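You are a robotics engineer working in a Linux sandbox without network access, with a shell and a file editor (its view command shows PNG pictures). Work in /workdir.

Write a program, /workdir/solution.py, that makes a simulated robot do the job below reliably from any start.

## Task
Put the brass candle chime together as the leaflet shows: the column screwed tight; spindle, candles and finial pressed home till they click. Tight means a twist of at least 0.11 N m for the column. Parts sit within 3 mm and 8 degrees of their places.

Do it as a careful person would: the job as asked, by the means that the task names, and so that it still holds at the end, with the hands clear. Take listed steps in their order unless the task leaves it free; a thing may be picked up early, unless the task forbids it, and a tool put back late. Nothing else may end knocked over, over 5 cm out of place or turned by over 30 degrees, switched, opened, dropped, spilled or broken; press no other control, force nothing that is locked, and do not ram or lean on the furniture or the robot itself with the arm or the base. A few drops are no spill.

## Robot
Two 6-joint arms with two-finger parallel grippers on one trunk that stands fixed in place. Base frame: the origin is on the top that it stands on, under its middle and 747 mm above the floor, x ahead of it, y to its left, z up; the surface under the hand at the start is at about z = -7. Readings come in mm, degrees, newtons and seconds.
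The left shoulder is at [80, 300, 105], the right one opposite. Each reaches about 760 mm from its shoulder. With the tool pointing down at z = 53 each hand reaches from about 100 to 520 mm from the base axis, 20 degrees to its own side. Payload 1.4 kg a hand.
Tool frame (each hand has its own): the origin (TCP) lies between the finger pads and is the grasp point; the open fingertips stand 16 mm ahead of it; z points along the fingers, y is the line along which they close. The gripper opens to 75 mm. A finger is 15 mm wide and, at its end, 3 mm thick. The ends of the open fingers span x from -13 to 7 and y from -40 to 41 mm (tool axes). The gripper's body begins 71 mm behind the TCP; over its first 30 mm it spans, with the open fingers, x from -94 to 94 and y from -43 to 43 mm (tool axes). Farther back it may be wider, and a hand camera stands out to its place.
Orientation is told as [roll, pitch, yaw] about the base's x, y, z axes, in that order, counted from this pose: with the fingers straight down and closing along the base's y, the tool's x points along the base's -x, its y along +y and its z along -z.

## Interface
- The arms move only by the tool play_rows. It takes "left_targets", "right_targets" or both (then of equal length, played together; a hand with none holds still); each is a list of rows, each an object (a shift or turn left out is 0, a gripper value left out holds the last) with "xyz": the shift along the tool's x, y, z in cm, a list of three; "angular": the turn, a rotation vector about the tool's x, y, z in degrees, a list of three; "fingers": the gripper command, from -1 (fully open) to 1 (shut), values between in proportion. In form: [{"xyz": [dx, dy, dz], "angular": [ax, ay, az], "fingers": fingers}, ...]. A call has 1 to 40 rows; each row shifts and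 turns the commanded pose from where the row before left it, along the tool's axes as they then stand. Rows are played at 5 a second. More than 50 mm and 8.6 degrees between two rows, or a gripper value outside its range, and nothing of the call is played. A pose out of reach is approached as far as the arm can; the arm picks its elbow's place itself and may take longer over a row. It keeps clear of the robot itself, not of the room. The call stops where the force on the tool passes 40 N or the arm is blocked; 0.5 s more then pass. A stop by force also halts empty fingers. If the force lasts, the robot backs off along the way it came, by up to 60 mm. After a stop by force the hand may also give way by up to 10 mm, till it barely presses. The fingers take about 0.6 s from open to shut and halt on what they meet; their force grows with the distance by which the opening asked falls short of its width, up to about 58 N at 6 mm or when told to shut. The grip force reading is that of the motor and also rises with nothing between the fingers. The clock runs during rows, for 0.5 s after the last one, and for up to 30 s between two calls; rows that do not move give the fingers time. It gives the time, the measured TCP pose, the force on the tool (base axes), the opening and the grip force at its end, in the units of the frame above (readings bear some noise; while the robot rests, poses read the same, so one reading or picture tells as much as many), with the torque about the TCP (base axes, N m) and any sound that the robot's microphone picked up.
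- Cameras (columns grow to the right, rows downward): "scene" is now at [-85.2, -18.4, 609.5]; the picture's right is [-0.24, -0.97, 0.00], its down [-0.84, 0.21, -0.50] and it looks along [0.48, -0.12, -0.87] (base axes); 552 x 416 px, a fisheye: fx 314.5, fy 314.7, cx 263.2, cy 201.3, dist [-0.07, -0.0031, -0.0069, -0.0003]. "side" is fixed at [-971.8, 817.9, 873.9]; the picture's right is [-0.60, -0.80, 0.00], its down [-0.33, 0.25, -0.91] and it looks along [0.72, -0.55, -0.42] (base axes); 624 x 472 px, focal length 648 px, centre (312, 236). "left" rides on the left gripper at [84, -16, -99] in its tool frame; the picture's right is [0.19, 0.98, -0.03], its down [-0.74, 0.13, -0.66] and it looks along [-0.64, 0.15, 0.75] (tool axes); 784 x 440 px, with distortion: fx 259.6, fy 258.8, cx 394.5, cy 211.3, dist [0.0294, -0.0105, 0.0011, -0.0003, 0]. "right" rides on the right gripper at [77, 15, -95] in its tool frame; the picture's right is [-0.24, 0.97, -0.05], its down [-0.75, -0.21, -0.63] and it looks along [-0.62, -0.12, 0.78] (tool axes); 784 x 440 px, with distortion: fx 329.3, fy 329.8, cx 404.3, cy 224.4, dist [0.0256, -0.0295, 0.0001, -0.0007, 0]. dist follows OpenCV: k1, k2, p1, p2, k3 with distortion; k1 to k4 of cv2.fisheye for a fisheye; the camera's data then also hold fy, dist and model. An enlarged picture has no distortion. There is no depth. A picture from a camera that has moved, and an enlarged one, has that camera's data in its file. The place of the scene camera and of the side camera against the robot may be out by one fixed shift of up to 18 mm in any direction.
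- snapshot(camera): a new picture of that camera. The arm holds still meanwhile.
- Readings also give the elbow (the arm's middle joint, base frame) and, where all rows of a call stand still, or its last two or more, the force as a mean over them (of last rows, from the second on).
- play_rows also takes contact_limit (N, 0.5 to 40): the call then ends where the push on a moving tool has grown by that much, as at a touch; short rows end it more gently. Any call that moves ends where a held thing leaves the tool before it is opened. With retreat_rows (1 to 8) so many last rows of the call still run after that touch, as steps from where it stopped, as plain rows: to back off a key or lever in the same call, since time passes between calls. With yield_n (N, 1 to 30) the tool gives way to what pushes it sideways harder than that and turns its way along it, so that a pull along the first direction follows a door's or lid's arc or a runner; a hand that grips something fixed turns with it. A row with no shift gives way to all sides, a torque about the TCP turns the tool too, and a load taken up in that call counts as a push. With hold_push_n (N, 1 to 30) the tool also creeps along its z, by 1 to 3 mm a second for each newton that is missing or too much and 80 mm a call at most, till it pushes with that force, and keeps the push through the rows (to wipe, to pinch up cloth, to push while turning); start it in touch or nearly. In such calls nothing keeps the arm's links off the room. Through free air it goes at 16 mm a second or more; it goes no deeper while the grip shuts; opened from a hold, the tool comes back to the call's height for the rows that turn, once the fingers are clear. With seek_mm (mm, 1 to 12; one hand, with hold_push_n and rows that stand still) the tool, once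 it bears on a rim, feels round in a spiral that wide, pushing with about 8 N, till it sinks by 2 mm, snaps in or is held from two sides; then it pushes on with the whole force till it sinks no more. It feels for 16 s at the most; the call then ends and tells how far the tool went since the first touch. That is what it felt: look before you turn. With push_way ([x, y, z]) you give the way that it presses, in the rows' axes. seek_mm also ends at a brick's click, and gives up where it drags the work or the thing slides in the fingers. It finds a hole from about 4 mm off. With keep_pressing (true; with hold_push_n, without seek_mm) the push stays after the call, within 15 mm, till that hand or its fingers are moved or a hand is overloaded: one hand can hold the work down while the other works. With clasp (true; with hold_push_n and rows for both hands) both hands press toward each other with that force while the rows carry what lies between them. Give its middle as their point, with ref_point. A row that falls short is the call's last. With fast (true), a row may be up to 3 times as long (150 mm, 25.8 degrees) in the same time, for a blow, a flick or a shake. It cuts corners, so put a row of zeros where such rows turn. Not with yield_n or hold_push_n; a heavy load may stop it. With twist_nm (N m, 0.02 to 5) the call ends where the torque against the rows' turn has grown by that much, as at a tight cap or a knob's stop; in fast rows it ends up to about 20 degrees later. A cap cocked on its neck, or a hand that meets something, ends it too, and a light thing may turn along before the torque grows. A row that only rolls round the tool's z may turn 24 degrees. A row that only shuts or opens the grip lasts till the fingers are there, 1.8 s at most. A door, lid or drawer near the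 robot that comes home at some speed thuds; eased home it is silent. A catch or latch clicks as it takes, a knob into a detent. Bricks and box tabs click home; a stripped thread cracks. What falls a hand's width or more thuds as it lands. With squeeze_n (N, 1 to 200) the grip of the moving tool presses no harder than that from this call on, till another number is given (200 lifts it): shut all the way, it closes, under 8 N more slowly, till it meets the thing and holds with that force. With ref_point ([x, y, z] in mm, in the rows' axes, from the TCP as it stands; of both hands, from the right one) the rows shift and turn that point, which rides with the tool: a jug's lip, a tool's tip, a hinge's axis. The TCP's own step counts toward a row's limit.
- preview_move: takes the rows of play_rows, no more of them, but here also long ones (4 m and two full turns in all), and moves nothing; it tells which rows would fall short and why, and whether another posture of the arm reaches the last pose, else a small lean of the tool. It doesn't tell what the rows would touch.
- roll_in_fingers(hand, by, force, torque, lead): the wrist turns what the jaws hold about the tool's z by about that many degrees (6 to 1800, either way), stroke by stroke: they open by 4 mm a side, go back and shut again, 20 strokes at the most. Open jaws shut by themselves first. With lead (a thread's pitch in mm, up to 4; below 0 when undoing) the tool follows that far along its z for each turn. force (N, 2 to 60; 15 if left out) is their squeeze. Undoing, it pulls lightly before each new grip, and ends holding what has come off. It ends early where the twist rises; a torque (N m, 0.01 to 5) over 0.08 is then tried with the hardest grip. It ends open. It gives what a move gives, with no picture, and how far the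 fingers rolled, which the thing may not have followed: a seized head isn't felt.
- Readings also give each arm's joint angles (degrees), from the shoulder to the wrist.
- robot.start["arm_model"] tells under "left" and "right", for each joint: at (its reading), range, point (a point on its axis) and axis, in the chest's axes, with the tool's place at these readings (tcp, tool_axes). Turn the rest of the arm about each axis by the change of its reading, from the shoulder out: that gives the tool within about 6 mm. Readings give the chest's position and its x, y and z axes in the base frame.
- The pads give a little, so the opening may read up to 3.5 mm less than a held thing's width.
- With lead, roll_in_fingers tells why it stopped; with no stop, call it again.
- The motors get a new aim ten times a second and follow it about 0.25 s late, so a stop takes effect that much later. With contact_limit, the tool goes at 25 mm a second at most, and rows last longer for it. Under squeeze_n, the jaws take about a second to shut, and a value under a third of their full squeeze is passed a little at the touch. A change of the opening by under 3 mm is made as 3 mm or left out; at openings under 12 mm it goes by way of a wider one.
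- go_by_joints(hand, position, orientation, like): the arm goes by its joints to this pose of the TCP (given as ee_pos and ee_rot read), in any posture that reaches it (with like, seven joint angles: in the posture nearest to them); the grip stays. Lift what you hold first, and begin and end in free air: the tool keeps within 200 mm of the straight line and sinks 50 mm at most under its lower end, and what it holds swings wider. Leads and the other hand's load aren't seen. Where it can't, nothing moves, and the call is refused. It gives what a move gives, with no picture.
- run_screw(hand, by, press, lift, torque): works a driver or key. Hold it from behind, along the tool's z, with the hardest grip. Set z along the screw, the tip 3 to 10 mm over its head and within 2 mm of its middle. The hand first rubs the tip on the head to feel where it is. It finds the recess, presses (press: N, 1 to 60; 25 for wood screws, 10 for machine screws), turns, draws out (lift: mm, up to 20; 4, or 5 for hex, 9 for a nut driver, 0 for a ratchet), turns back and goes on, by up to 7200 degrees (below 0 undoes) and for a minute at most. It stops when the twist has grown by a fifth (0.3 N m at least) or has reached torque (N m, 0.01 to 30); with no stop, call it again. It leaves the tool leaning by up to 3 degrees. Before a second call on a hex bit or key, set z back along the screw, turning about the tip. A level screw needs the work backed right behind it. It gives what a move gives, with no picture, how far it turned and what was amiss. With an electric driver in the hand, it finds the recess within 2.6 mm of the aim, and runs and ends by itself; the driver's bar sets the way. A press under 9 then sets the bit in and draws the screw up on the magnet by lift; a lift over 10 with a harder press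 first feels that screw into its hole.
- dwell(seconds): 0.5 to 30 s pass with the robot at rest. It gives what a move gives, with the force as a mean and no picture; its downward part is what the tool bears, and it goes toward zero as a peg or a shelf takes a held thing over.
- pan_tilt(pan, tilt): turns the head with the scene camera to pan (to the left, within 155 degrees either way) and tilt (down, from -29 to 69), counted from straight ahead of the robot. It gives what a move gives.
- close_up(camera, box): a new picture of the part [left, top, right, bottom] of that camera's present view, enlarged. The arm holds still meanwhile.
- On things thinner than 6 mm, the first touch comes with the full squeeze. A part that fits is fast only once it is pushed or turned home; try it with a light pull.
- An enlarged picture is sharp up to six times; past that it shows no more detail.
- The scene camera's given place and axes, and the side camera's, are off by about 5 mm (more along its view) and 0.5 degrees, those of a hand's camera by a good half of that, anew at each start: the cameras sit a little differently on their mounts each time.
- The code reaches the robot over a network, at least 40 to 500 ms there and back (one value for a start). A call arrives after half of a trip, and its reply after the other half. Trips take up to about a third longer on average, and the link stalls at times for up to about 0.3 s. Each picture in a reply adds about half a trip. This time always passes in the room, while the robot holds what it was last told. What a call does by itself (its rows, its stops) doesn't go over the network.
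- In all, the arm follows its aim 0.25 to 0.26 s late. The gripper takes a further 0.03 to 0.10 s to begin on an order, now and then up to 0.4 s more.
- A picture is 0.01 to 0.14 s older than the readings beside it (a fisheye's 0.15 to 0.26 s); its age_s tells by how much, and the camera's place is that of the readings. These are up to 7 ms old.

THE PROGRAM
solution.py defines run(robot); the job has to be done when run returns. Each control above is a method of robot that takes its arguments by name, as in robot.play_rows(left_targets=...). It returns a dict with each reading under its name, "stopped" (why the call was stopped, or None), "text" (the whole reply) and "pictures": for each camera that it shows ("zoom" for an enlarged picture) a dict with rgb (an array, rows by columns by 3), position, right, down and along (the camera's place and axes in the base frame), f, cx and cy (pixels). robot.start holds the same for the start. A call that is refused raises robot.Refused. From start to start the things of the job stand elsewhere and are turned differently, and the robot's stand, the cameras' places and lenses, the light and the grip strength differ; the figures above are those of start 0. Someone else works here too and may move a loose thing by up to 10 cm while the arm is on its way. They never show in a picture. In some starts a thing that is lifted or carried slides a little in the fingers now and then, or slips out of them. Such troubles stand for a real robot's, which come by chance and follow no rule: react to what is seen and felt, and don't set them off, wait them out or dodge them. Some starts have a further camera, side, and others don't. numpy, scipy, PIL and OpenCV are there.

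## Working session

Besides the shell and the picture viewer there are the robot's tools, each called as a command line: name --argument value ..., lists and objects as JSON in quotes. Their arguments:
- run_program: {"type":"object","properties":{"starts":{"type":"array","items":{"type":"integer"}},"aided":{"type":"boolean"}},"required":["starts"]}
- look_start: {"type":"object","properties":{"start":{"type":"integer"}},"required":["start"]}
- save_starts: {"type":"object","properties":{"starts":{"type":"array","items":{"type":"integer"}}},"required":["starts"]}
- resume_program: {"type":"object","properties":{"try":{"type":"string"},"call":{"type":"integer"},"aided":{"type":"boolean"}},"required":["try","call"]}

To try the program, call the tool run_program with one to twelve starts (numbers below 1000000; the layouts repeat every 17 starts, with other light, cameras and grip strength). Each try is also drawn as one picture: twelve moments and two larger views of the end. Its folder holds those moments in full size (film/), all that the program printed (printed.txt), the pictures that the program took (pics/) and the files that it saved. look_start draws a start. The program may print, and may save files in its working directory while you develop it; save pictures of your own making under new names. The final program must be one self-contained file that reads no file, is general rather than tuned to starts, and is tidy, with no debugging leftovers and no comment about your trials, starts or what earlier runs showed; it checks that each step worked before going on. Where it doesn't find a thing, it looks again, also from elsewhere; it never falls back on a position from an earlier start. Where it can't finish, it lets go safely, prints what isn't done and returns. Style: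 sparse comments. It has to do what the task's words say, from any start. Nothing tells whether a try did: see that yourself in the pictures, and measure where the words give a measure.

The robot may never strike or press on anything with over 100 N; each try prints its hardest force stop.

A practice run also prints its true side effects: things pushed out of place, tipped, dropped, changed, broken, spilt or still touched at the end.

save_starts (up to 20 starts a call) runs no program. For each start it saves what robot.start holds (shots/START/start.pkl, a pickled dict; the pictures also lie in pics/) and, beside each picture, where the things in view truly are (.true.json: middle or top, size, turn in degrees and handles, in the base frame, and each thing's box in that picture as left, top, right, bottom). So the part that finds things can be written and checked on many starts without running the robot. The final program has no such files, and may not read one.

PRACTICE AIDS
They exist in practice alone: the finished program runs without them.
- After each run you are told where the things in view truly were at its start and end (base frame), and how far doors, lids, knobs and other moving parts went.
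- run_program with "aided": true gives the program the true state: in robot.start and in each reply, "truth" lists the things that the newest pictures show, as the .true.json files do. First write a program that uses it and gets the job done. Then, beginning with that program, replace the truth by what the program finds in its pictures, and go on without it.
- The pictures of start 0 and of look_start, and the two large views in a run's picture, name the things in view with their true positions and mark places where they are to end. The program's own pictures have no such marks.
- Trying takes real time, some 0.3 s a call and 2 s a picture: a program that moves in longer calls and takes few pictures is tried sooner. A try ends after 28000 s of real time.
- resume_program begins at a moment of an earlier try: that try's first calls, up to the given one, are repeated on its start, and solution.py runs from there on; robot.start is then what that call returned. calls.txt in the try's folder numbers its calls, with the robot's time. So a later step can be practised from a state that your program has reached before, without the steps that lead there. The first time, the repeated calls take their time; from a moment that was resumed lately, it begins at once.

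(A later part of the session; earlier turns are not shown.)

run_program --starts '[20,21,22,23,24,26,27,28,29,30,31,32]' --aided true

```text
start 20: the program ran to its end; ended at 168 s after 64 calls; force stops 0; side effects: none; picture: runs/010_start20/film.png
truly, at the start (base frame, mm): chime base middle [372.0, -75.0, 43.0], turned 165.0 degrees; boat carousel middle [156.0, -402.0, 41.0], turned 162.0 degrees; fan wheel middle [297.0, -419.0, 13.0], turned 76.0 degrees; bell middle [258.0, 237.0, 16.0], turned 44.0 degrees; bell middle [234.0, 51.0, 8.0], turned -56.0 degrees; column middle [152.0, -236.0, 6.0], turned -133.0 degrees; spindle middle [368.0, -294.0, 58.0], turned -113.0 degrees; finial middle [155.0, -130.0, 2.0], turned -166.0 degrees; chime candle middle [292.0, 231.0, 43.0], turned 150.0 degrees; chime candle middle [362.0, 234.0, 43.0], turned 157.0 degrees; chime candle middle [297.0, 141.0, 43.0], turned -48.0 degrees; chime candle middle [367.0, 144.0, 43.0], turned -58.0 degrees; candle board middle [364.0, 189.0, 5.0], turned -87.0 degrees; brass parts board middle [268.0, -338.0, 5.0], turned -113.0 degrees; leaflet middle [589.0, -124.0, 125.0], turned -98.0 degrees; yellow napkin middle [437.0, 573.0, 8.0], its own corners [[331.0, 638.0, -3.0], [351.0, 546.0, -7.0], [476.0, 468.0, -5.0], [479.0, 624.0, -3.0]], 33% lying open
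truly, at the end (base frame, mm): chime base middle [372.0, -75.0, 43.0], turned 165.0 degrees; boat carousel middle [156.0, -402.0, 41.0], turned 162.0 degrees; fan wheel middle [300.0, -354.0, 13.0], turned 76.0 degrees; bell middle [258.0, 237.0, 16.0], turned 44.0 degrees; bell middle [234.0, 51.0, 8.0], turned -56.0 degrees; column middle [152.0, -236.0, 6.0], turned -133.0 degrees; spindle middle [368.0, -294.0, 58.0], turned -113.0 degrees; finial middle [155.0, -130.0, 2.0], turned -166.0 degrees; chime candle middle [292.0, 231.0, 43.0], turned 150.0 degrees; chime candle middle [362.0, 234.0, 43.0], turned 157.0 degrees; chime candle middle [297.0, 141.0, 43.0], turned -48.0 degrees; chime candle middle [367.0, 144.0, 43.0], turned -58.0 degrees; orange t-shirt middle [110.0, -704.0, 28.0], its own corners (two of the hem, then the upper outer ends) [[64.0, -701.0, -5.0], [103.0, -715.0, -6.0], [143.0, -782.0, -6.0], [107.0, -600.0, -6.0]], the middle of its top edge [165.0, -699.0, -1.0], 20% lying open; brass parts board middle [268.0, -338.0, 5.0], turned -113.0 degrees; yellow napkin middle [437.0, 573.0, 8.0], its own corners [[331.0, 638.0, -3.0], [351.0, 546.0, -7.0], [476.0, 468.0, -5.0], [479.0, 624.0, -3.0]], 33% lying open

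start 21: the program ran to its end; ended at 182 s after 68 calls; force stops 0; side effects: none; picture: runs/010_start21/film.png
truly, at the start (base frame, mm): chime base middle [274.0, -140.0, 46.0], turned -100.0 degrees; boat carousel middle [73.0, -450.0, 36.0], turned -76.0 degrees; fan wheel middle [276.0, -460.0, 16.0], turned -170.0 degrees; bell middle [272.0, 176.0, 11.0], turned -17.0 degrees; bell middle [384.0, -16.0, 19.0], turned 172.0 degrees; column middle [263.0, -310.0, 16.0], turned 8.0 degrees; spindle middle [355.0, -344.0, 61.0], turned -109.0 degrees; finial middle [179.0, -339.0, 14.0], turned 67.0 degrees; chime candle middle [286.0, 103.0, 47.0], turned -40.0 degrees; chime candle middle [365.0, 65.0, 47.0], turned -87.0 degrees; chime candle middle [267.0, -11.0, 47.0], turned -73.0 degrees; chime candle middle [331.0, -1.0, 47.0], turned -67.0 degrees; leaflet middle [555.0, -246.0, 129.0], turned -103.0 degrees; yellow napkin middle [449.0, 455.0, 12.0], its own corners [[348.0, 528.0, 0.0], [361.0, 435.0, -3.0], [478.0, 347.0, -1.0], [494.0, 502.0, 1.0]], 33% lying open; brass parts board middle [258.0, -395.0, 8.0], turned -109.0 degrees; candle board middle [342.0, 42.0, 8.0], turned -104.0 degrees
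truly, at the end (base frame, mm): chime base middle [274.0, -140.0, 46.0], turned -100.0 degrees; boat carousel middle [73.0, -450.0, 36.0], turned -76.0 degrees; fan wheel middle [276.0, -460.0, 16.0], turned -170.0 degrees; bell middle [272.0, 176.0, 11.0], turned -17.0 degrees; bell middle [384.0, -16.0, 19.0], turned 172.0 degrees; column middle [263.0, -310.0, 16.0], turned 8.0 degrees; spindle middle [355.0, -344.0, 61.0], turned -109.0 degrees; finial middle [179.0, -339.0, 14.0], turned 67.0 degrees; chime candle middle [286.0, 103.0, 47.0], turned -40.0 degrees; chime candle middle [365.0, 65.0, 47.0], turned -87.0 degrees; chime candle middle [267.0, -11.0, 47.0], turned -73.0 degrees; chime candle middle [331.0, -1.0, 47.0], turned -67.0 degrees; orange t-shirt middle [18.0, -791.0, 31.0], its own corners (two of the hem, then the upper outer ends) [[-28.0, -785.0, -1.0], [10.0, -801.0, -3.0], [44.0, -872.0, -3.0], [23.0, -687.0, -3.0]], the middle of its top edge [73.0, -790.0, 3.0], 20% lying open; brass parts board middle [258.0, -395.0, 8.0], turned -109.0 degrees; yellow napkin middle [449.0, 455.0, 12.0], its own corners [[348.0, 528.0, 0.0], [361.0, 435.0, -3.0], [478.0, 347.0, -1.0], [494.0, 502.0, 1.0]], 33% lying open

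start 22: the program crashed; ended at 179 s after 70 calls; force stops 0; side effects: none; picture: runs/010_start22/film.png
truly, at the start (base frame, mm): chime base middle [348.0, -27.0, 48.0], turned 144.0 degrees; boat carousel middle [159.0, -386.0, 41.0], turned 29.0 degrees; fan wheel middle [343.0, -382.0, 18.0], turned 66.0 degrees; bell middle [204.0, 231.0, 13.0], turned -142.0 degrees; bell middle [527.0, 304.0, 13.0], turned -2.0 degrees; column middle [229.0, -158.0, 11.0], turned 95.0 degrees; spindle middle [366.0, -241.0, 63.0], turned -94.0 degrees; finial middle [134.0, -257.0, 8.0], turned 168.0 degrees; chime candle middle [297.0, 233.0, 49.0], turned -37.0 degrees; chime candle middle [377.0, 207.0, 49.0], turned 27.0 degrees; chime candle middle [296.0, 103.0, 49.0], turned 49.0 degrees; chime candle middle [367.0, 117.0, 49.0], turned 29.0 degrees; brass parts board middle [286.0, -316.0, 10.0], turned -94.0 degrees; candle board middle [372.0, 162.0, 10.0], turned -96.0 degrees; leaflet middle [581.0, -70.0, 131.0], turned -99.0 degrees; yellow napkin middle [389.0, 595.0, 14.0], its own corners [[280.0, 653.0, 2.0], [305.0, 563.0, -1.0], [434.0, 493.0, 1.0], [428.0, 649.0, 3.0]], 33% lying open
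truly, at the end (base frame, mm): chime base middle [319.0, -83.0, 48.0], turned 150.0 degrees; boat carousel middle [159.0, -386.0, 41.0], turned 29.0 degrees; fan wheel middle [343.0, -382.0, 18.0], turned 66.0 degrees; bell middle [204.0, 231.0, 13.0], turned -142.0 degrees; bell middle [527.0, 304.0, 13.0], turned -2.0 degrees; column middle [229.0, -160.0, 10.0], turned 90.0 degrees; spindle middle [366.0, -241.0, 63.0], turned -94.0 degrees; finial middle [134.0, -257.0, 8.0], turned 168.0 degrees; chime candle middle [297.0, 233.0, 49.0], turned -37.0 degrees; chime candle middle [377.0, 207.0, 49.0], turned 27.0 degrees; chime candle middle [296.0, 103.0, 49.0], turned 49.0 degrees; chime candle middle [367.0, 117.0, 49.0], turned 29.0 degrees; candle board middle [372.0, 162.0, 10.0], turned -96.0 degrees; leaflet middle [581.0, -70.0, 131.0], turned -99.0 degrees; yellow napkin middle [389.0, 595.0, 14.0], its own corners [[280.0, 653.0, 2.0], [305.0, 563.0, -1.0], [434.0, 493.0, 1.0], [428.0, 649.0, 3.0]], 33% lying open; brass parts board middle [286.0, -316.0, 10.0], turned -94.0 degrees
Traceback (most recent call last):
  File "solution.py", line 24, in run
    c.calibrate(a)
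    ~~~~~~~~~~~^^^
  File "/workdir/src/i_cell.py", line 136, in calibrate
    raise Setback(f'the {arm.side} camera could not be tied to the base')
f_arm.Setback: the right camera could not be tied to the base

start 23: the program ran to its end; ended at 179 s after 72 calls; force stops 0; side effects: none; picture: runs/010_start23/film.png
truly, at the start (base frame, mm): chime base middle [343.0, 39.0, 41.0], turned -85.0 degrees; boat carousel middle [168.0, -93.0, 31.0], turned 157.0 degrees; fan wheel middle [420.0, -307.0, 11.0], turned 98.0 degrees; bell middle [214.0, 386.0, 6.0], turned -151.0 degrees; bell middle [381.0, 146.0, 12.0], turned 27.0 degrees; column middle [455.0, -86.0, 3.0], turned -140.0 degrees; spindle middle [423.0, -184.0, 56.0], turned -77.0 degrees; finial middle [289.0, -294.0, 8.0], turned 101.0 degrees; chime candle middle [248.0, 278.0, 42.0], turned -94.0 degrees; chime candle middle [311.0, 263.0, 42.0], turned 35.0 degrees; chime candle middle [256.0, 188.0, 42.0], turned 143.0 degrees; chime candle middle [311.0, 183.0, 42.0], turned -148.0 degrees; brass parts board middle [368.0, -279.0, 3.0], turned -77.0 degrees; candle board middle [322.0, 240.0, 3.0], turned -85.0 degrees; leaflet middle [564.0, 81.0, 124.0], turned -84.0 degrees; yellow napkin middle [281.0, 656.0, 7.0], its own corners [[163.0, 693.0, -5.0], [204.0, 608.0, -8.0], [344.0, 563.0, -6.0], [309.0, 715.0, -5.0]], 33% lying open
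truly, at the end (base frame, mm): chime base middle [343.0, 39.0, 41.0], turned -85.0 degrees; boat carousel middle [168.0, -93.0, 31.0], turned 157.0 degrees; fan wheel middle [420.0, -307.0, 11.0], turned 98.0 degrees; bell middle [214.0, 386.0, 6.0], turned -151.0 degrees; bell middle [381.0, 146.0, 12.0], turned 27.0 degrees; column middle [455.0, -86.0, 3.0], turned -140.0 degrees; spindle middle [423.0, -184.0, 56.0], turned -77.0 degrees; finial middle [289.0, -294.0, 8.0], turned 101.0 degrees; chime candle middle [248.0, 278.0, 42.0], turned -94.0 degrees; chime candle middle [311.0, 263.0, 42.0], turned 35.0 degrees; chime candle middle [256.0, 188.0, 42.0], turned 143.0 degrees; chime candle middle [311.0, 183.0, 42.0], turned -148.0 degrees; orange t-shirt middle [275.0, -662.0, 26.0], its own corners (two of the hem, then the upper outer ends) [[230.0, -671.0, -6.0], [271.0, -675.0, -8.0], [327.0, -730.0, -8.0], [247.0, -562.0, -8.0]], the middle of its top edge [327.0, -644.0, -2.0], 20% lying open; yellow napkin middle [281.0, 656.0, 7.0], its own corners [[163.0, 693.0, -5.0], [204.0, 608.0, -8.0], [344.0, 563.0, -6.0], [309.0, 715.0, -5.0]], 33% lying open

start 24: the program ran to its end; ended at 185 s after 70 calls; force stops 0; side effects: none; picture: runs/010_start24/film.png
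truly, at the start (base frame, mm): chime base middle [226.0, -95.0, 48.0], turned 70.0 degrees; boat carousel middle [178.0, -472.0, 46.0], turned 70.0 degrees; fan wheel middle [312.0, -436.0, 18.0], turned -25.0 degrees; bell middle [119.0, 82.0, 13.0], turned -171.0 degrees; bell middle [364.0, -185.0, 13.0], turned -152.0 degrees; column middle [356.0, -278.0, 16.0], turned 4.0 degrees; spindle middle [318.0, -302.0, 63.0], turned -90.0 degrees; finial middle [83.0, -452.0, 7.0], turned -167.0 degrees; chime candle middle [227.0, 134.0, 48.0], turned 153.0 degrees; chime candle middle [285.0, 162.0, 48.0], turned 168.0 degrees; chime candle middle [201.0, 61.0, 48.0], turned 63.0 degrees; chime candle middle [282.0, 71.0, 48.0], turned -16.0 degrees; leaflet middle [521.0, -144.0, 130.0], turned -93.0 degrees; brass parts board middle [242.0, -381.0, 10.0], turned -90.0 degrees; candle board middle [275.0, 100.0, 10.0], turned -95.0 degrees; yellow napkin middle [294.0, 532.0, 13.0], its own corners [[182.0, 586.0, 2.0], [211.0, 496.0, -2.0], [342.0, 431.0, 1.0], [330.0, 586.0, 2.0]], 33% lying open
truly, at the end (base frame, mm): chime base middle [226.0, -95.0, 48.0], turned 70.0 degrees; boat carousel middle [178.0, -472.0, 46.0], turned 70.0 degrees; fan wheel middle [312.0, -436.0, 18.0], turned -25.0 degrees; bell middle [119.0, 82.0, 13.0], turned -171.0 degrees; bell middle [364.0, -185.0, 13.0], turned -152.0 degrees; column middle [356.0, -278.0, 16.0], turned 4.0 degrees; spindle middle [318.0, -302.0, 63.0], turned -90.0 degrees; finial middle [83.0, -452.0, 7.0], turned -167.0 degrees; chime candle middle [227.0, 134.0, 48.0], turned 153.0 degrees; chime candle middle [285.0, 162.0, 48.0], turned 168.0 degrees; chime candle middle [201.0, 61.0, 48.0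], turned 63.0 degrees; chime candle middle [282.0, 71.0, 48.0], turned -16.0 degrees; orange t-shirt middle [92.0, -771.0, 33.0], its own corners (two of the hem, then the upper outer ends) [[46.0, -773.0, 1.0], [86.0, -782.0, -1.0], [132.0, -846.0, -1.0], [79.0, -667.0, -1.0]], the middle of its top edge [146.0, -760.0, 4.0], 20% lying open; yellow napkin middle [294.0, 532.0, 13.0], its own corners [[182.0, 586.0, 2.0], [211.0, 496.0, -2.0], [342.0, 431.0, 1.0], [330.0, 586.0, 2.0]], 33% lying open; brass parts board middle [242.0, -381.0, 10.0], turned -90.0 degrees

start 26: the program ran to its end; ended at 172 s after 68 calls; force stops 0; side effects: none; picture: runs/010_start26/film.png
truly, at the start (base frame, mm): chime base middle [410.0, -234.0, 42.0], turned -94.0 degrees; boat carousel middle [125.0, -440.0, 32.0], turned -139.0 degrees; fan wheel middle [431.0, -496.0, 12.0], turned -109.0 degrees; bell middle [386.0, -78.0, 7.0], turned 46.0 degrees; bell middle [292.0, 196.0, 7.0], turned 82.0 degrees; column middle [214.0, -379.0, 7.0], turned 95.0 degrees; spindle middle [443.0, -381.0, 57.0], turned -79.0 degrees; finial middle [391.0, -368.0, 9.0], turned 172.0 degrees; chime candle middle [249.0, 44.0, 42.0], turned -25.0 degrees; chime candle middle [320.0, 45.0, 42.0], turned -129.0 degrees; chime candle middle [295.0, -56.0, 42.0], turned 65.0 degrees; chime candle middle [346.0, -17.0, 42.0], turned -133.0 degrees; brass parts board middle [384.0, -474.0, 4.0], turned -79.0 degrees; yellow napkin middle [243.0, 422.0, 7.0], its own corners [[121.0, 447.0, -4.0], [171.0, 367.0, -8.0], [315.0, 336.0, -5.0], [265.0, 484.0, -4.0]], 33% lying open; leaflet middle [610.0, -184.0, 124.0], turned -80.0 degrees; candle board middle [330.0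, 25.0, 4.0], turned -70.0 degrees
truly, at the end (base frame, mm): chime base middle [410.0, -234.0, 42.0], turned -94.0 degrees; boat carousel middle [125.0, -440.0, 32.0], turned -139.0 degrees; fan wheel middle [431.0, -496.0, 12.0], turned -109.0 degrees; bell middle [386.0, -78.0, 7.0], turned 46.0 degrees; bell middle [292.0, 196.0, 7.0], turned 82.0 degrees; column middle [214.0, -379.0, 7.0], turned 95.0 degrees; spindle middle [443.0, -381.0, 57.0], turned -79.0 degrees; finial middle [391.0, -368.0, 9.0], turned 172.0 degrees; chime candle middle [249.0, 44.0, 42.0], turned -25.0 degrees; chime candle middle [320.0, 45.0, 42.0], turned -129.0 degrees; chime candle middle [295.0, -56.0, 42.0], turned 65.0 degrees; chime candle middle [346.0, -17.0, 42.0], turned -133.0 degrees; yellow napkin middle [243.0, 422.0, 7.0], its own corners [[121.0, 447.0, -4.0], [171.0, 367.0, -8.0], [315.0, 336.0, -5.0], [265.0, 484.0, -4.0]], 33% lying open; brass parts board middle [384.0, -474.0, 4.0], turned -79.0 degrees

start 27: the program ran to its end; ended at 161 s after 63 calls; force stops 0; side effects: none; picture: runs/010_start27/film.png
truly, at the start (base frame, mm): chime base middle [257.0, -62.0, 42.0], turned -82.0 degrees; boat carousel middle [152.0, -398.0, 37.0], turned -48.0 degrees; fan wheel middle [332.0, -346.0, 12.0], turned -23.0 degrees; bell middle [196.0, 136.0, 15.0], turned -90.0 degrees; bell middle [182.0, 67.0, 11.0], turned 126.0 degrees; column middle [331.0, -517.0, 4.0], turned -157.0 degrees; spindle middle [358.0, -234.0, 57.0], turned -91.0 degrees; finial middle [217.0, -197.0, 9.0], turned 135.0 degrees; chime candle middle [220.0, 211.0, 42.0], turned 119.0 degrees; chime candle middle [325.0, 198.0, 42.0], turned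 11.0 degrees; chime candle middle [232.0, 95.0, 42.0], turned -173.0 degrees; chime candle middle [303.0, 111.0, 42.0], turned 24.0 degrees; brass parts board middle [281.0, -312.0, 4.0], turned -91.0 degrees; candle board middle [305.0, 156.0, 4.0], turned -92.0 degrees; leaflet middle [542.0, -125.0, 124.0], turned -92.0 degrees; yellow napkin middle [301.0, 582.0, 7.0], its own corners [[188.0, 634.0, -4.0], [219.0, 545.0, -8.0], [352.0, 483.0, -6.0], [336.0, 638.0, -4.0]], 33% lying open
truly, at the end (base frame, mm): chime base middle [257.0, -62.0, 42.0], turned -82.0 degrees; boat carousel middle [152.0, -398.0, 37.0], turned -48.0 degrees; fan wheel middle [332.0, -346.0, 12.0], turned -23.0 degrees; bell middle [196.0, 136.0, 15.0], turned -90.0 degrees; bell middle [182.0, 67.0, 11.0], turned 126.0 degrees; column middle [331.0, -517.0, 4.0], turned -157.0 degrees; spindle middle [358.0, -234.0, 57.0], turned -91.0 degrees; finial middle [217.0, -197.0, 9.0], turned 135.0 degrees; chime candle middle [220.0, 211.0, 42.0], turned 119.0 degrees; chime candle middle [325.0, 198.0, 42.0], turned 11.0 degrees; chime candle middle [232.0, 95.0, 42.0], turned -173.0 degrees; chime candle middle [303.0, 111.0, 42.0], turned 24.0 degrees; orange t-shirt middle [132.0, -725.0, 27.0], its own corners (two of the hem, then the upper outer ends) [[86.0, -728.0, -5.0], [126.0, -737.0, -7.0], [174.0, -799.0, -7.0], [116.0, -622.0, -7.0]], the middle of its top edge [186.0, -713.0, -2.0], 20% lying open; yellow napkin middle [301.0, 582.0, 7.0], its own corners [[188.0, 634.0, -4.0], [219.0, 545.0, -8.0], [352.0, 483.0, -6.0], [336.0, 638.0, -4.0]], 33% lying open; brass parts board middle [281.0, -312.0, 4.0], turned -91.0 degrees

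start 28: the program ran to its end; ended at 206 s after 70 calls; force stops 0; side effects: none; picture: runs/010_start28/film.png
truly, at the start (base frame, mm): chime base middle [346.0, 13.0, 42.0], turned 179.0 degrees; boat carousel middle [189.0, -253.0, 40.0], turned 114.0 degrees; fan wheel middle [317.0, -285.0, 12.0], turned -12.0 degrees; bell middle [402.0, 436.0, 7.0], turned 92.0 degrees; bell middle [191.0, 7.0, 7.0], turned 145.0 degrees; column middle [114.0, -94.0, 5.0], turned -36.0 degrees; spindle middle [361.0, -173.0, 57.0], turned -103.0 degrees; finial middle [241.0, -61.0, 2.0], turned 163.0 degrees; chime candle middle [314.0, 320.0, 43.0], turned -58.0 degrees; chime candle middle [392.0, 288.0, 43.0], turned 102.0 degrees; chime candle middle [326.0, 220.0, 43.0], turned -125.0 degrees; chime candle middle [394.0, 228.0, 43.0], turned -17.0 degrees; candle board middle [402.0, 253.0, 4.0], turned -99.0 degrees; brass parts board middle [270.0, -235.0, 4.0], turned -103.0 degrees; leaflet middle [556.0, -85.0, 125.0], turned -105.0 degrees; yellow napkin middle [493.0, 649.0, 8.0], its own corners [[393.0, 723.0, -3.0], [405.0, 630.0, -7.0], [522.0, 541.0, -5.0], [539.0, 697.0, -3.0]], 33% lying open
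truly, at the end (base frame, mm): chime base middle [346.0, 13.0, 42.0], turned 179.0 degrees; boat carousel middle [189.0, -253.0, 40.0], turned 114.0 degrees; fan wheel middle [317.0, -285.0, 12.0], turned -12.0 degrees; bell middle [402.0, 436.0, 7.0], turned 92.0 degrees; bell middle [191.0, 7.0, 7.0], turned 145.0 degrees; column middle [114.0, -94.0, 5.0], turned -36.0 degrees; spindle middle [361.0, -173.0, 57.0], turned -103.0 degrees; finial middle [241.0, -61.0, 2.0], turned 163.0 degrees; chime candle middle [314.0, 320.0, 43.0], turned -58.0 degrees; chime candle middle [392.0, 288.0, 43.0], turned 102.0 degrees; chime candle middle [326.0, 220.0, 43.0], turned -125.0 degrees; chime candle middle [394.0, 228.0, 43.0], turned -17.0 degrees; orange t-shirt middle [57.0, -594.0, 28.0], its own corners (two of the hem, then the upper outer ends) [[11.0, -588.0, -5.0], [49.0, -605.0, -6.0], [83.0, -675.0, -7.0], [63.0, -490.0, -7.0]], the middle of its top edge [112.0, -594.0, -1.0], 20% lying open; brass parts board middle [270.0, -235.0, 4.0], turned -103.0 degrees; yellow napkin middle [493.0, 649.0, 8.0], its own corners [[393.0, 723.0, -3.0], [405.0, 630.0, -7.0], [522.0, 541.0, -5.0], [539.0, 697.0, -3.0]], 33% lying open

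start 29: the program ran to its end; ended at 211 s after 69 calls; force stops 0; side effects: none; picture: runs/010_start29/film.png
truly, at the start (base frame, mm): chime base middle [397.0, -108.0, 44.0], turned -95.0 degrees; boat carousel middle [125.0, -452.0, 20.0], turned -79.0 degrees; fan wheel middle [393.0, -435.0, 14.0], turned -136.0 degrees; bell middle [385.0, 307.0, 9.0], turned -25.0 degrees; bell middle [470.0, 37.0, 9.0], turned -35.0 degrees; column middle [213.0, -170.0, 6.0], turned 22.0 degrees; spindle middle [421.0, -292.0, 59.0], turned -93.0 degrees; finial middle [175.0, -267.0, 3.0], turned -94.0 degrees; chime candle middle [282.0, 211.0, 44.0], turned 43.0 degrees; chime candle middle [342.0, 211.0, 44.0], turned 19.0 degrees; chime candle middle [244.0, 142.0, 44.0], turned -115.0 degrees; chime candle middle [298.0, 105.0, 44.0], turned -31.0 degrees; brass parts board middle [342.0, -368.0, 6.0], turned -93.0 degrees; candle board middle [334.0, 146.0, 6.0], turned -108.0 degrees; yellow napkin middle [344.0, 546.0, 9.0], its own corners [[229.0, 593.0, -2.0], [264.0, 505.0, -6.0], [400.0, 449.0, -3.0], [377.0, 603.0, -2.0]], 33% lying open; leaflet middle [616.0, -100.0, 126.0], turned -92.0 degrees
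truly, at the end (base frame, mm): chime base middle [397.0, -108.0, 44.0], turned -95.0 degrees; boat carousel middle [125.0, -452.0, 20.0], turned -79.0 degrees; fan wheel middle [393.0, -435.0, 14.0], turned -136.0 degrees; bell middle [385.0, 307.0, 9.0], turned -25.0 degrees; bell middle [470.0, 37.0, 9.0], turned -35.0 degrees; column middle [213.0, -170.0, 6.0], turned 22.0 degrees; spindle middle [421.0, -292.0, 59.0], turned -93.0 degrees; finial middle [175.0, -267.0, 3.0], turned -94.0 degrees; chime candle middle [282.0, 211.0, 44.0], turned 43.0 degrees; chime candle middle [342.0, 211.0, 44.0], turned 19.0 degrees; chime candle middle [244.0, 142.0, 44.0], turned -115.0 degrees; chime candle middle [298.0, 105.0, 44.0], turned -31.0 degrees; orange t-shirt middle [235.0, -767.0, 29.0], its own corners (two of the hem, then the upper outer ends) [[189.0, -773.0, -3.0], [230.0, -779.0, -5.0], [280.0, -839.0, -5.0], [214.0, -665.0, -5.0]], the middle of its top edge [288.0, -753.0, 0.0], 20% lying open; yellow napkin middle [344.0, 546.0, 9.0], its own corners [[229.0, 593.0, -2.0], [264.0, 505.0, -6.0], [400.0, 449.0, -3.0], [377.0, 603.0, -2.0]], 33% lying open; brass parts board middle [342.0, -368.0, 6.0], turned -93.0 degrees

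start 30: the program crashed; ended at 103 s after 39 calls; force stops 0; side effects: none; picture: runs/010_start30/film.png
truly, at the start (base frame, mm): chime base middle [365.0, -6.0, 46.0], turned -30.0 degrees; boat carousel middle [238.0, -296.0, 44.0], turned 51.0 degrees; fan wheel middle [359.0, -323.0, 16.0], turned -30.0 degrees; bell middle [191.0, 245.0, 11.0], turned 80.0 degrees; bell middle [463.0, 133.0, 19.0], turned -131.0 degrees; column middle [143.0, -151.0, 8.0], turned 6.0 degrees; spindle middle [413.0, -196.0, 61.0], turned -92.0 degrees; finial middle [326.0, -420.0, 6.0], turned -103.0 degrees; chime candle middle [339.0, 277.0, 46.0], turned -128.0 degrees; chime candle middle [417.0, 256.0, 46.0], turned 29.0 degrees; chime candle middle [322.0, 168.0, 46.0], turned -174.0 degrees; chime candle middle [388.0, 147.0, 46.0], turned 23.0 degrees; brass parts board middle [335.0, -273.0, 8.0], turned -92.0 degrees; candle board middle [402.0, 190.0, 8.0], turned -108.0 degrees; yellow napkin middle [459.0, 615.0, 11.0], its own corners [[353.0, 680.0, 0.0], [373.0, 588.0, -4.0], [497.0, 510.0, -1.0], [500.0, 666.0, 0.0]], 33% lying open; leaflet middle [617.0, -22.0, 128.0], turned -97.0 degrees
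truly, at the end (base frame, mm): chime base middle [365.0, -6.0, 46.0], turned -30.0 degrees; boat carousel middle [238.0, -296.0, 44.0], turned 51.0 degrees; fan wheel middle [359.0, -323.0, 16.0], turned -30.0 degrees; bell middle [191.0, 245.0, 11.0], turned 80.0 degrees; bell middle [463.0, 133.0, 19.0], turned -131.0 degrees; column middle [143.0, -151.0, 8.0], turned 6.0 degrees; spindle middle [413.0, -196.0, 61.0], turned -92.0 degrees; finial middle [326.0, -420.0, 6.0], turned -103.0 degrees; chime candle middle [339.0, 277.0, 46.0], turned -128.0 degrees; chime candle middle [417.0, 256.0, 46.0], turned 29.0 degrees; chime candle middle [322.0, 168.0, 46.0], turned -174.0 degrees; chime candle middle [388.0, 147.0, 46.0], turned 23.0 degrees; brass parts board middle [335.0, -273.0, 8.0], turned -92.0 degrees; leaflet middle [617.0, -22.0, 128.0], turned -97.0 degrees; yellow napkin middle [459.0, 615.0, 11.0], its own corners [[353.0, 680.0, 0.0], [373.0, 588.0, -4.0], [497.0, 510.0, -1.0], [500.0, 666.0, 0.0]], 33% lying open; candle board middle [402.0, 190.0, 8.0], turned -108.0 degrees
Traceback (most recent call last):
  File "solution.py", line 24, in run
    c.calibrate(a)
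    ~~~~~~~~~~~^^^
  File "/workdir/src/i_cell.py", line 136, in calibrate
    raise Setback(f'the {arm.side} camera could not be tied to the base')
f_arm.Setback: the right camera could not be tied to the base

start 31: the program ran to its end; ended at 201 s after 70 calls; force stops 0; side effects: none; picture: runs/010_start31/film.png
truly, at the start (base frame, mm): chime base middle [317.0, -4.0, 43.0], turned -95.0 degrees; boat carousel middle [156.0, -96.0, 33.0], turned -51.0 degrees; fan wheel middle [442.0, -259.0, 13.0], turned -2.0 degrees; bell middle [370.0, 339.0, 16.0], turned -166.0 degrees; bell middle [170.0, 232.0, 8.0], turned 101.0 degrees; column middle [390.0, -385.0, 9.0], turned -28.0 degrees; spindle middle [448.0, -144.0, 58.0], turned -81.0 degrees; finial middle [505.0, -98.0, 3.0], turned -5.0 degrees; chime candle middle [237.0, 287.0, 44.0], turned 65.0 degrees; chime candle middle [294.0, 315.0, 44.0], turned 149.0 degrees; chime candle middle [253.0, 199.0, 44.0], turned 166.0 degrees; chime candle middle [332.0, 187.0, 44.0], turned 120.0 degrees; brass parts board middle [387.0, -235.0, 5.0], turned -81.0 degrees; candle board middle [314.0, 256.0, 5.0], turned -79.0 degrees; leaflet middle [609.0, 58.0, 126.0], turned -83.0 degrees; orange t-shirt middle [337.0, -654.0, 29.0], its own corners (two of the hem, then the upper outer ends) [[293.0, -667.0, -4.0], [334.0, -667.0, -5.0], [393.0, -718.0, -6.0], [301.0, -556.0, -6.0]], the middle of its top edge [387.0, -632.0, 0.0], 20% lying open
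truly, at the end (base frame, mm): chime base middle [317.0, -4.0, 43.0], turned -95.0 degrees; boat carousel middle [156.0, -96.0, 33.0], turned -51.0 degrees; fan wheel middle [442.0, -259.0, 13.0], turned -2.0 degrees; bell middle [370.0, 339.0, 16.0], turned -166.0 degrees; bell middle [170.0, 232.0, 8.0], turned 101.0 degrees; column middle [390.0, -385.0, 9.0], turned -28.0 degrees; spindle middle [448.0, -144.0, 58.0], turned -81.0 degrees; finial middle [505.0, -98.0, 3.0], turned -5.0 degrees; chime candle middle [237.0, 287.0, 44.0], turned 65.0 degrees; chime candle middle [294.0, 315.0, 44.0], turned 149.0 degrees; chime candle middle [253.0, 199.0, 44.0], turned 166.0 degrees; chime candle middle [332.0, 187.0, 44.0], turned 120.0 degrees; yellow napkin middle [242.0, 660.0, 9.0], its own corners [[121.0, 689.0, -2.0], [169.0, 607.0, -6.0], [312.0, 573.0, -4.0], [265.0, 722.0, -2.0]], 33% lying open; orange t-shirt middle [337.0, -654.0, 29.0], its own corners (two of the hem, then the upper outer ends) [[293.0, -667.0, -4.0], [334.0, -667.0, -5.0], [393.0, -718.0, -6.0], [301.0, -556.0, -6.0]], the middle of its top edge [387.0, -632.0, 0.0], 20% lying open; candle board middle [314.0, 256.0, 5.0], turned -79.0 degrees

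start 32: the program crashed; ended at 118 s after 46 calls; force stops 0; side effects: none; picture: runs/010_start32/film.png
truly, at the start (base frame, mm): chime base middle [346.0, 51.0, 45.0], turned -97.0 degrees; boat carousel middle [148.0, -188.0, 38.0], turned 118.0 degrees; fan wheel middle [318.0, -265.0, 15.0], turned 45.0 degrees; bell middle [459.0, 304.0, 18.0], turned -71.0 degrees; bell middle [476.0, 145.0, 10.0], turned 173.0 degrees; column middle [111.0, -13.0, 8.0], turned 175.0 degrees; spindle middle [369.0, -150.0, 60.0], turned -105.0 degrees; finial middle [289.0, -42.0, 5.0], turned 169.0 degrees; chime candle middle [298.0, 335.0, 46.0], turned 154.0 degrees; chime candle middle [362.0, 326.0, 46.0], turned 174.0 degrees; chime candle middle [263.0, 252.0, 46.0], turned 102.0 degrees; chime candle middle [327.0, 224.0, 46.0], turned 131.0 degrees; candle board middle [345.0, 266.0, 7.0], turned -113.0 degrees; brass parts board middle [276.0, -209.0, 7.0], turned -105.0 degrees; leaflet middle [599.0, 45.0, 128.0], turned -99.0 degrees; orange t-shirt middle [104.0, -574.0, 30.0], its own corners (two of the hem, then the upper outer ends) [[58.0, -572.0, -2.0], [97.0, -586.0, -4.0], [137.0, -653.0, -4.0], [102.0, -470.0, -4.0]], the middle of its top edge [159.0, -570.0, 2.0], 20% lying open
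truly, at the end (base frame, mm): chime base middle [346.0, 51.0, 45.0], turned -97.0 degrees; boat carousel middle [148.0, -188.0, 38.0], turned 118.0 degrees; fan wheel middle [318.0, -265.0, 15.0], turned 45.0 degrees; bell middle [459.0, 304.0, 18.0], turned -71.0 degrees; bell middle [476.0, 145.0, 10.0], turned 173.0 degrees; column middle [111.0, -13.0, 8.0], turned 175.0 degrees; spindle middle [369.0, -150.0, 60.0], turned -105.0 degrees; finial middle [289.0, -42.0, 5.0], turned 169.0 degrees; chime candle middle [298.0, 335.0, 46.0], turned 154.0 degrees; chime candle middle [362.0, 326.0, 46.0], turned 174.0 degrees; chime candle middle [263.0, 252.0, 46.0], turned 102.0 degrees; chime candle middle [327.0, 224.0, 46.0], turned 131.0 degrees; candle board middle [345.0, 266.0, 7.0], turned -113.0 degrees; leaflet middle [599.0, 45.0, 128.0], turned -99.0 degrees; brass parts board middle [276.0, -209.0, 7.0], turned -105.0 degrees; yellow napkin middle [439.0, 700.0, 11.0], its own corners [[334.0, 766.0, -1.0], [353.0, 673.0, -4.0], [477.0, 595.0, -2.0], [481.0, 751.0, -1.0]], 33% lying open
Traceback (most recent call last):
  File "solution.py", line 24, in run
    c.calibrate(a)
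    ~~~~~~~~~~~^^^
  File "/workdir/src/i_cell.py", line 136, in calibrate
    raise Setback(f'the {arm.side} camera could not be tied to the base')
f_arm.Setback: the right camera could not be tied to the base
```

```bash
cd /workdir; ls; wc -l src/*.py; ls runs; ls runs/010_start30
```

```text
exp
pics
runs
shots
solution.py
src
start0
tools
v
   82 src/a_geom.py
  126 src/b_shape.py
  100 src/c_parts.py
  127 src/d_view.py
   50 src/dev.py
  236 src/e_belief.py
  231 src/f_arm.py
  128 src/g_space.py
  154 src/i_cell.py
 1234 total
002_start0
003_start0
004_start0
005_start11
005_start13
005_start2
006_start2
007_start12
007_start2
008_start17
009_start17
009_start19
010_start20
010_start21
010_start22
010_start23
010_start24
010_start26
010_start27
010_start28
010_start29
010_start30
010_start31
010_start32
calls.txt
dbg
film
film.png
log.txt
pano.png
pics
printed.txt
replies.pkl
solution.py
v0.png
v1.png
v2.png
v3.png
```

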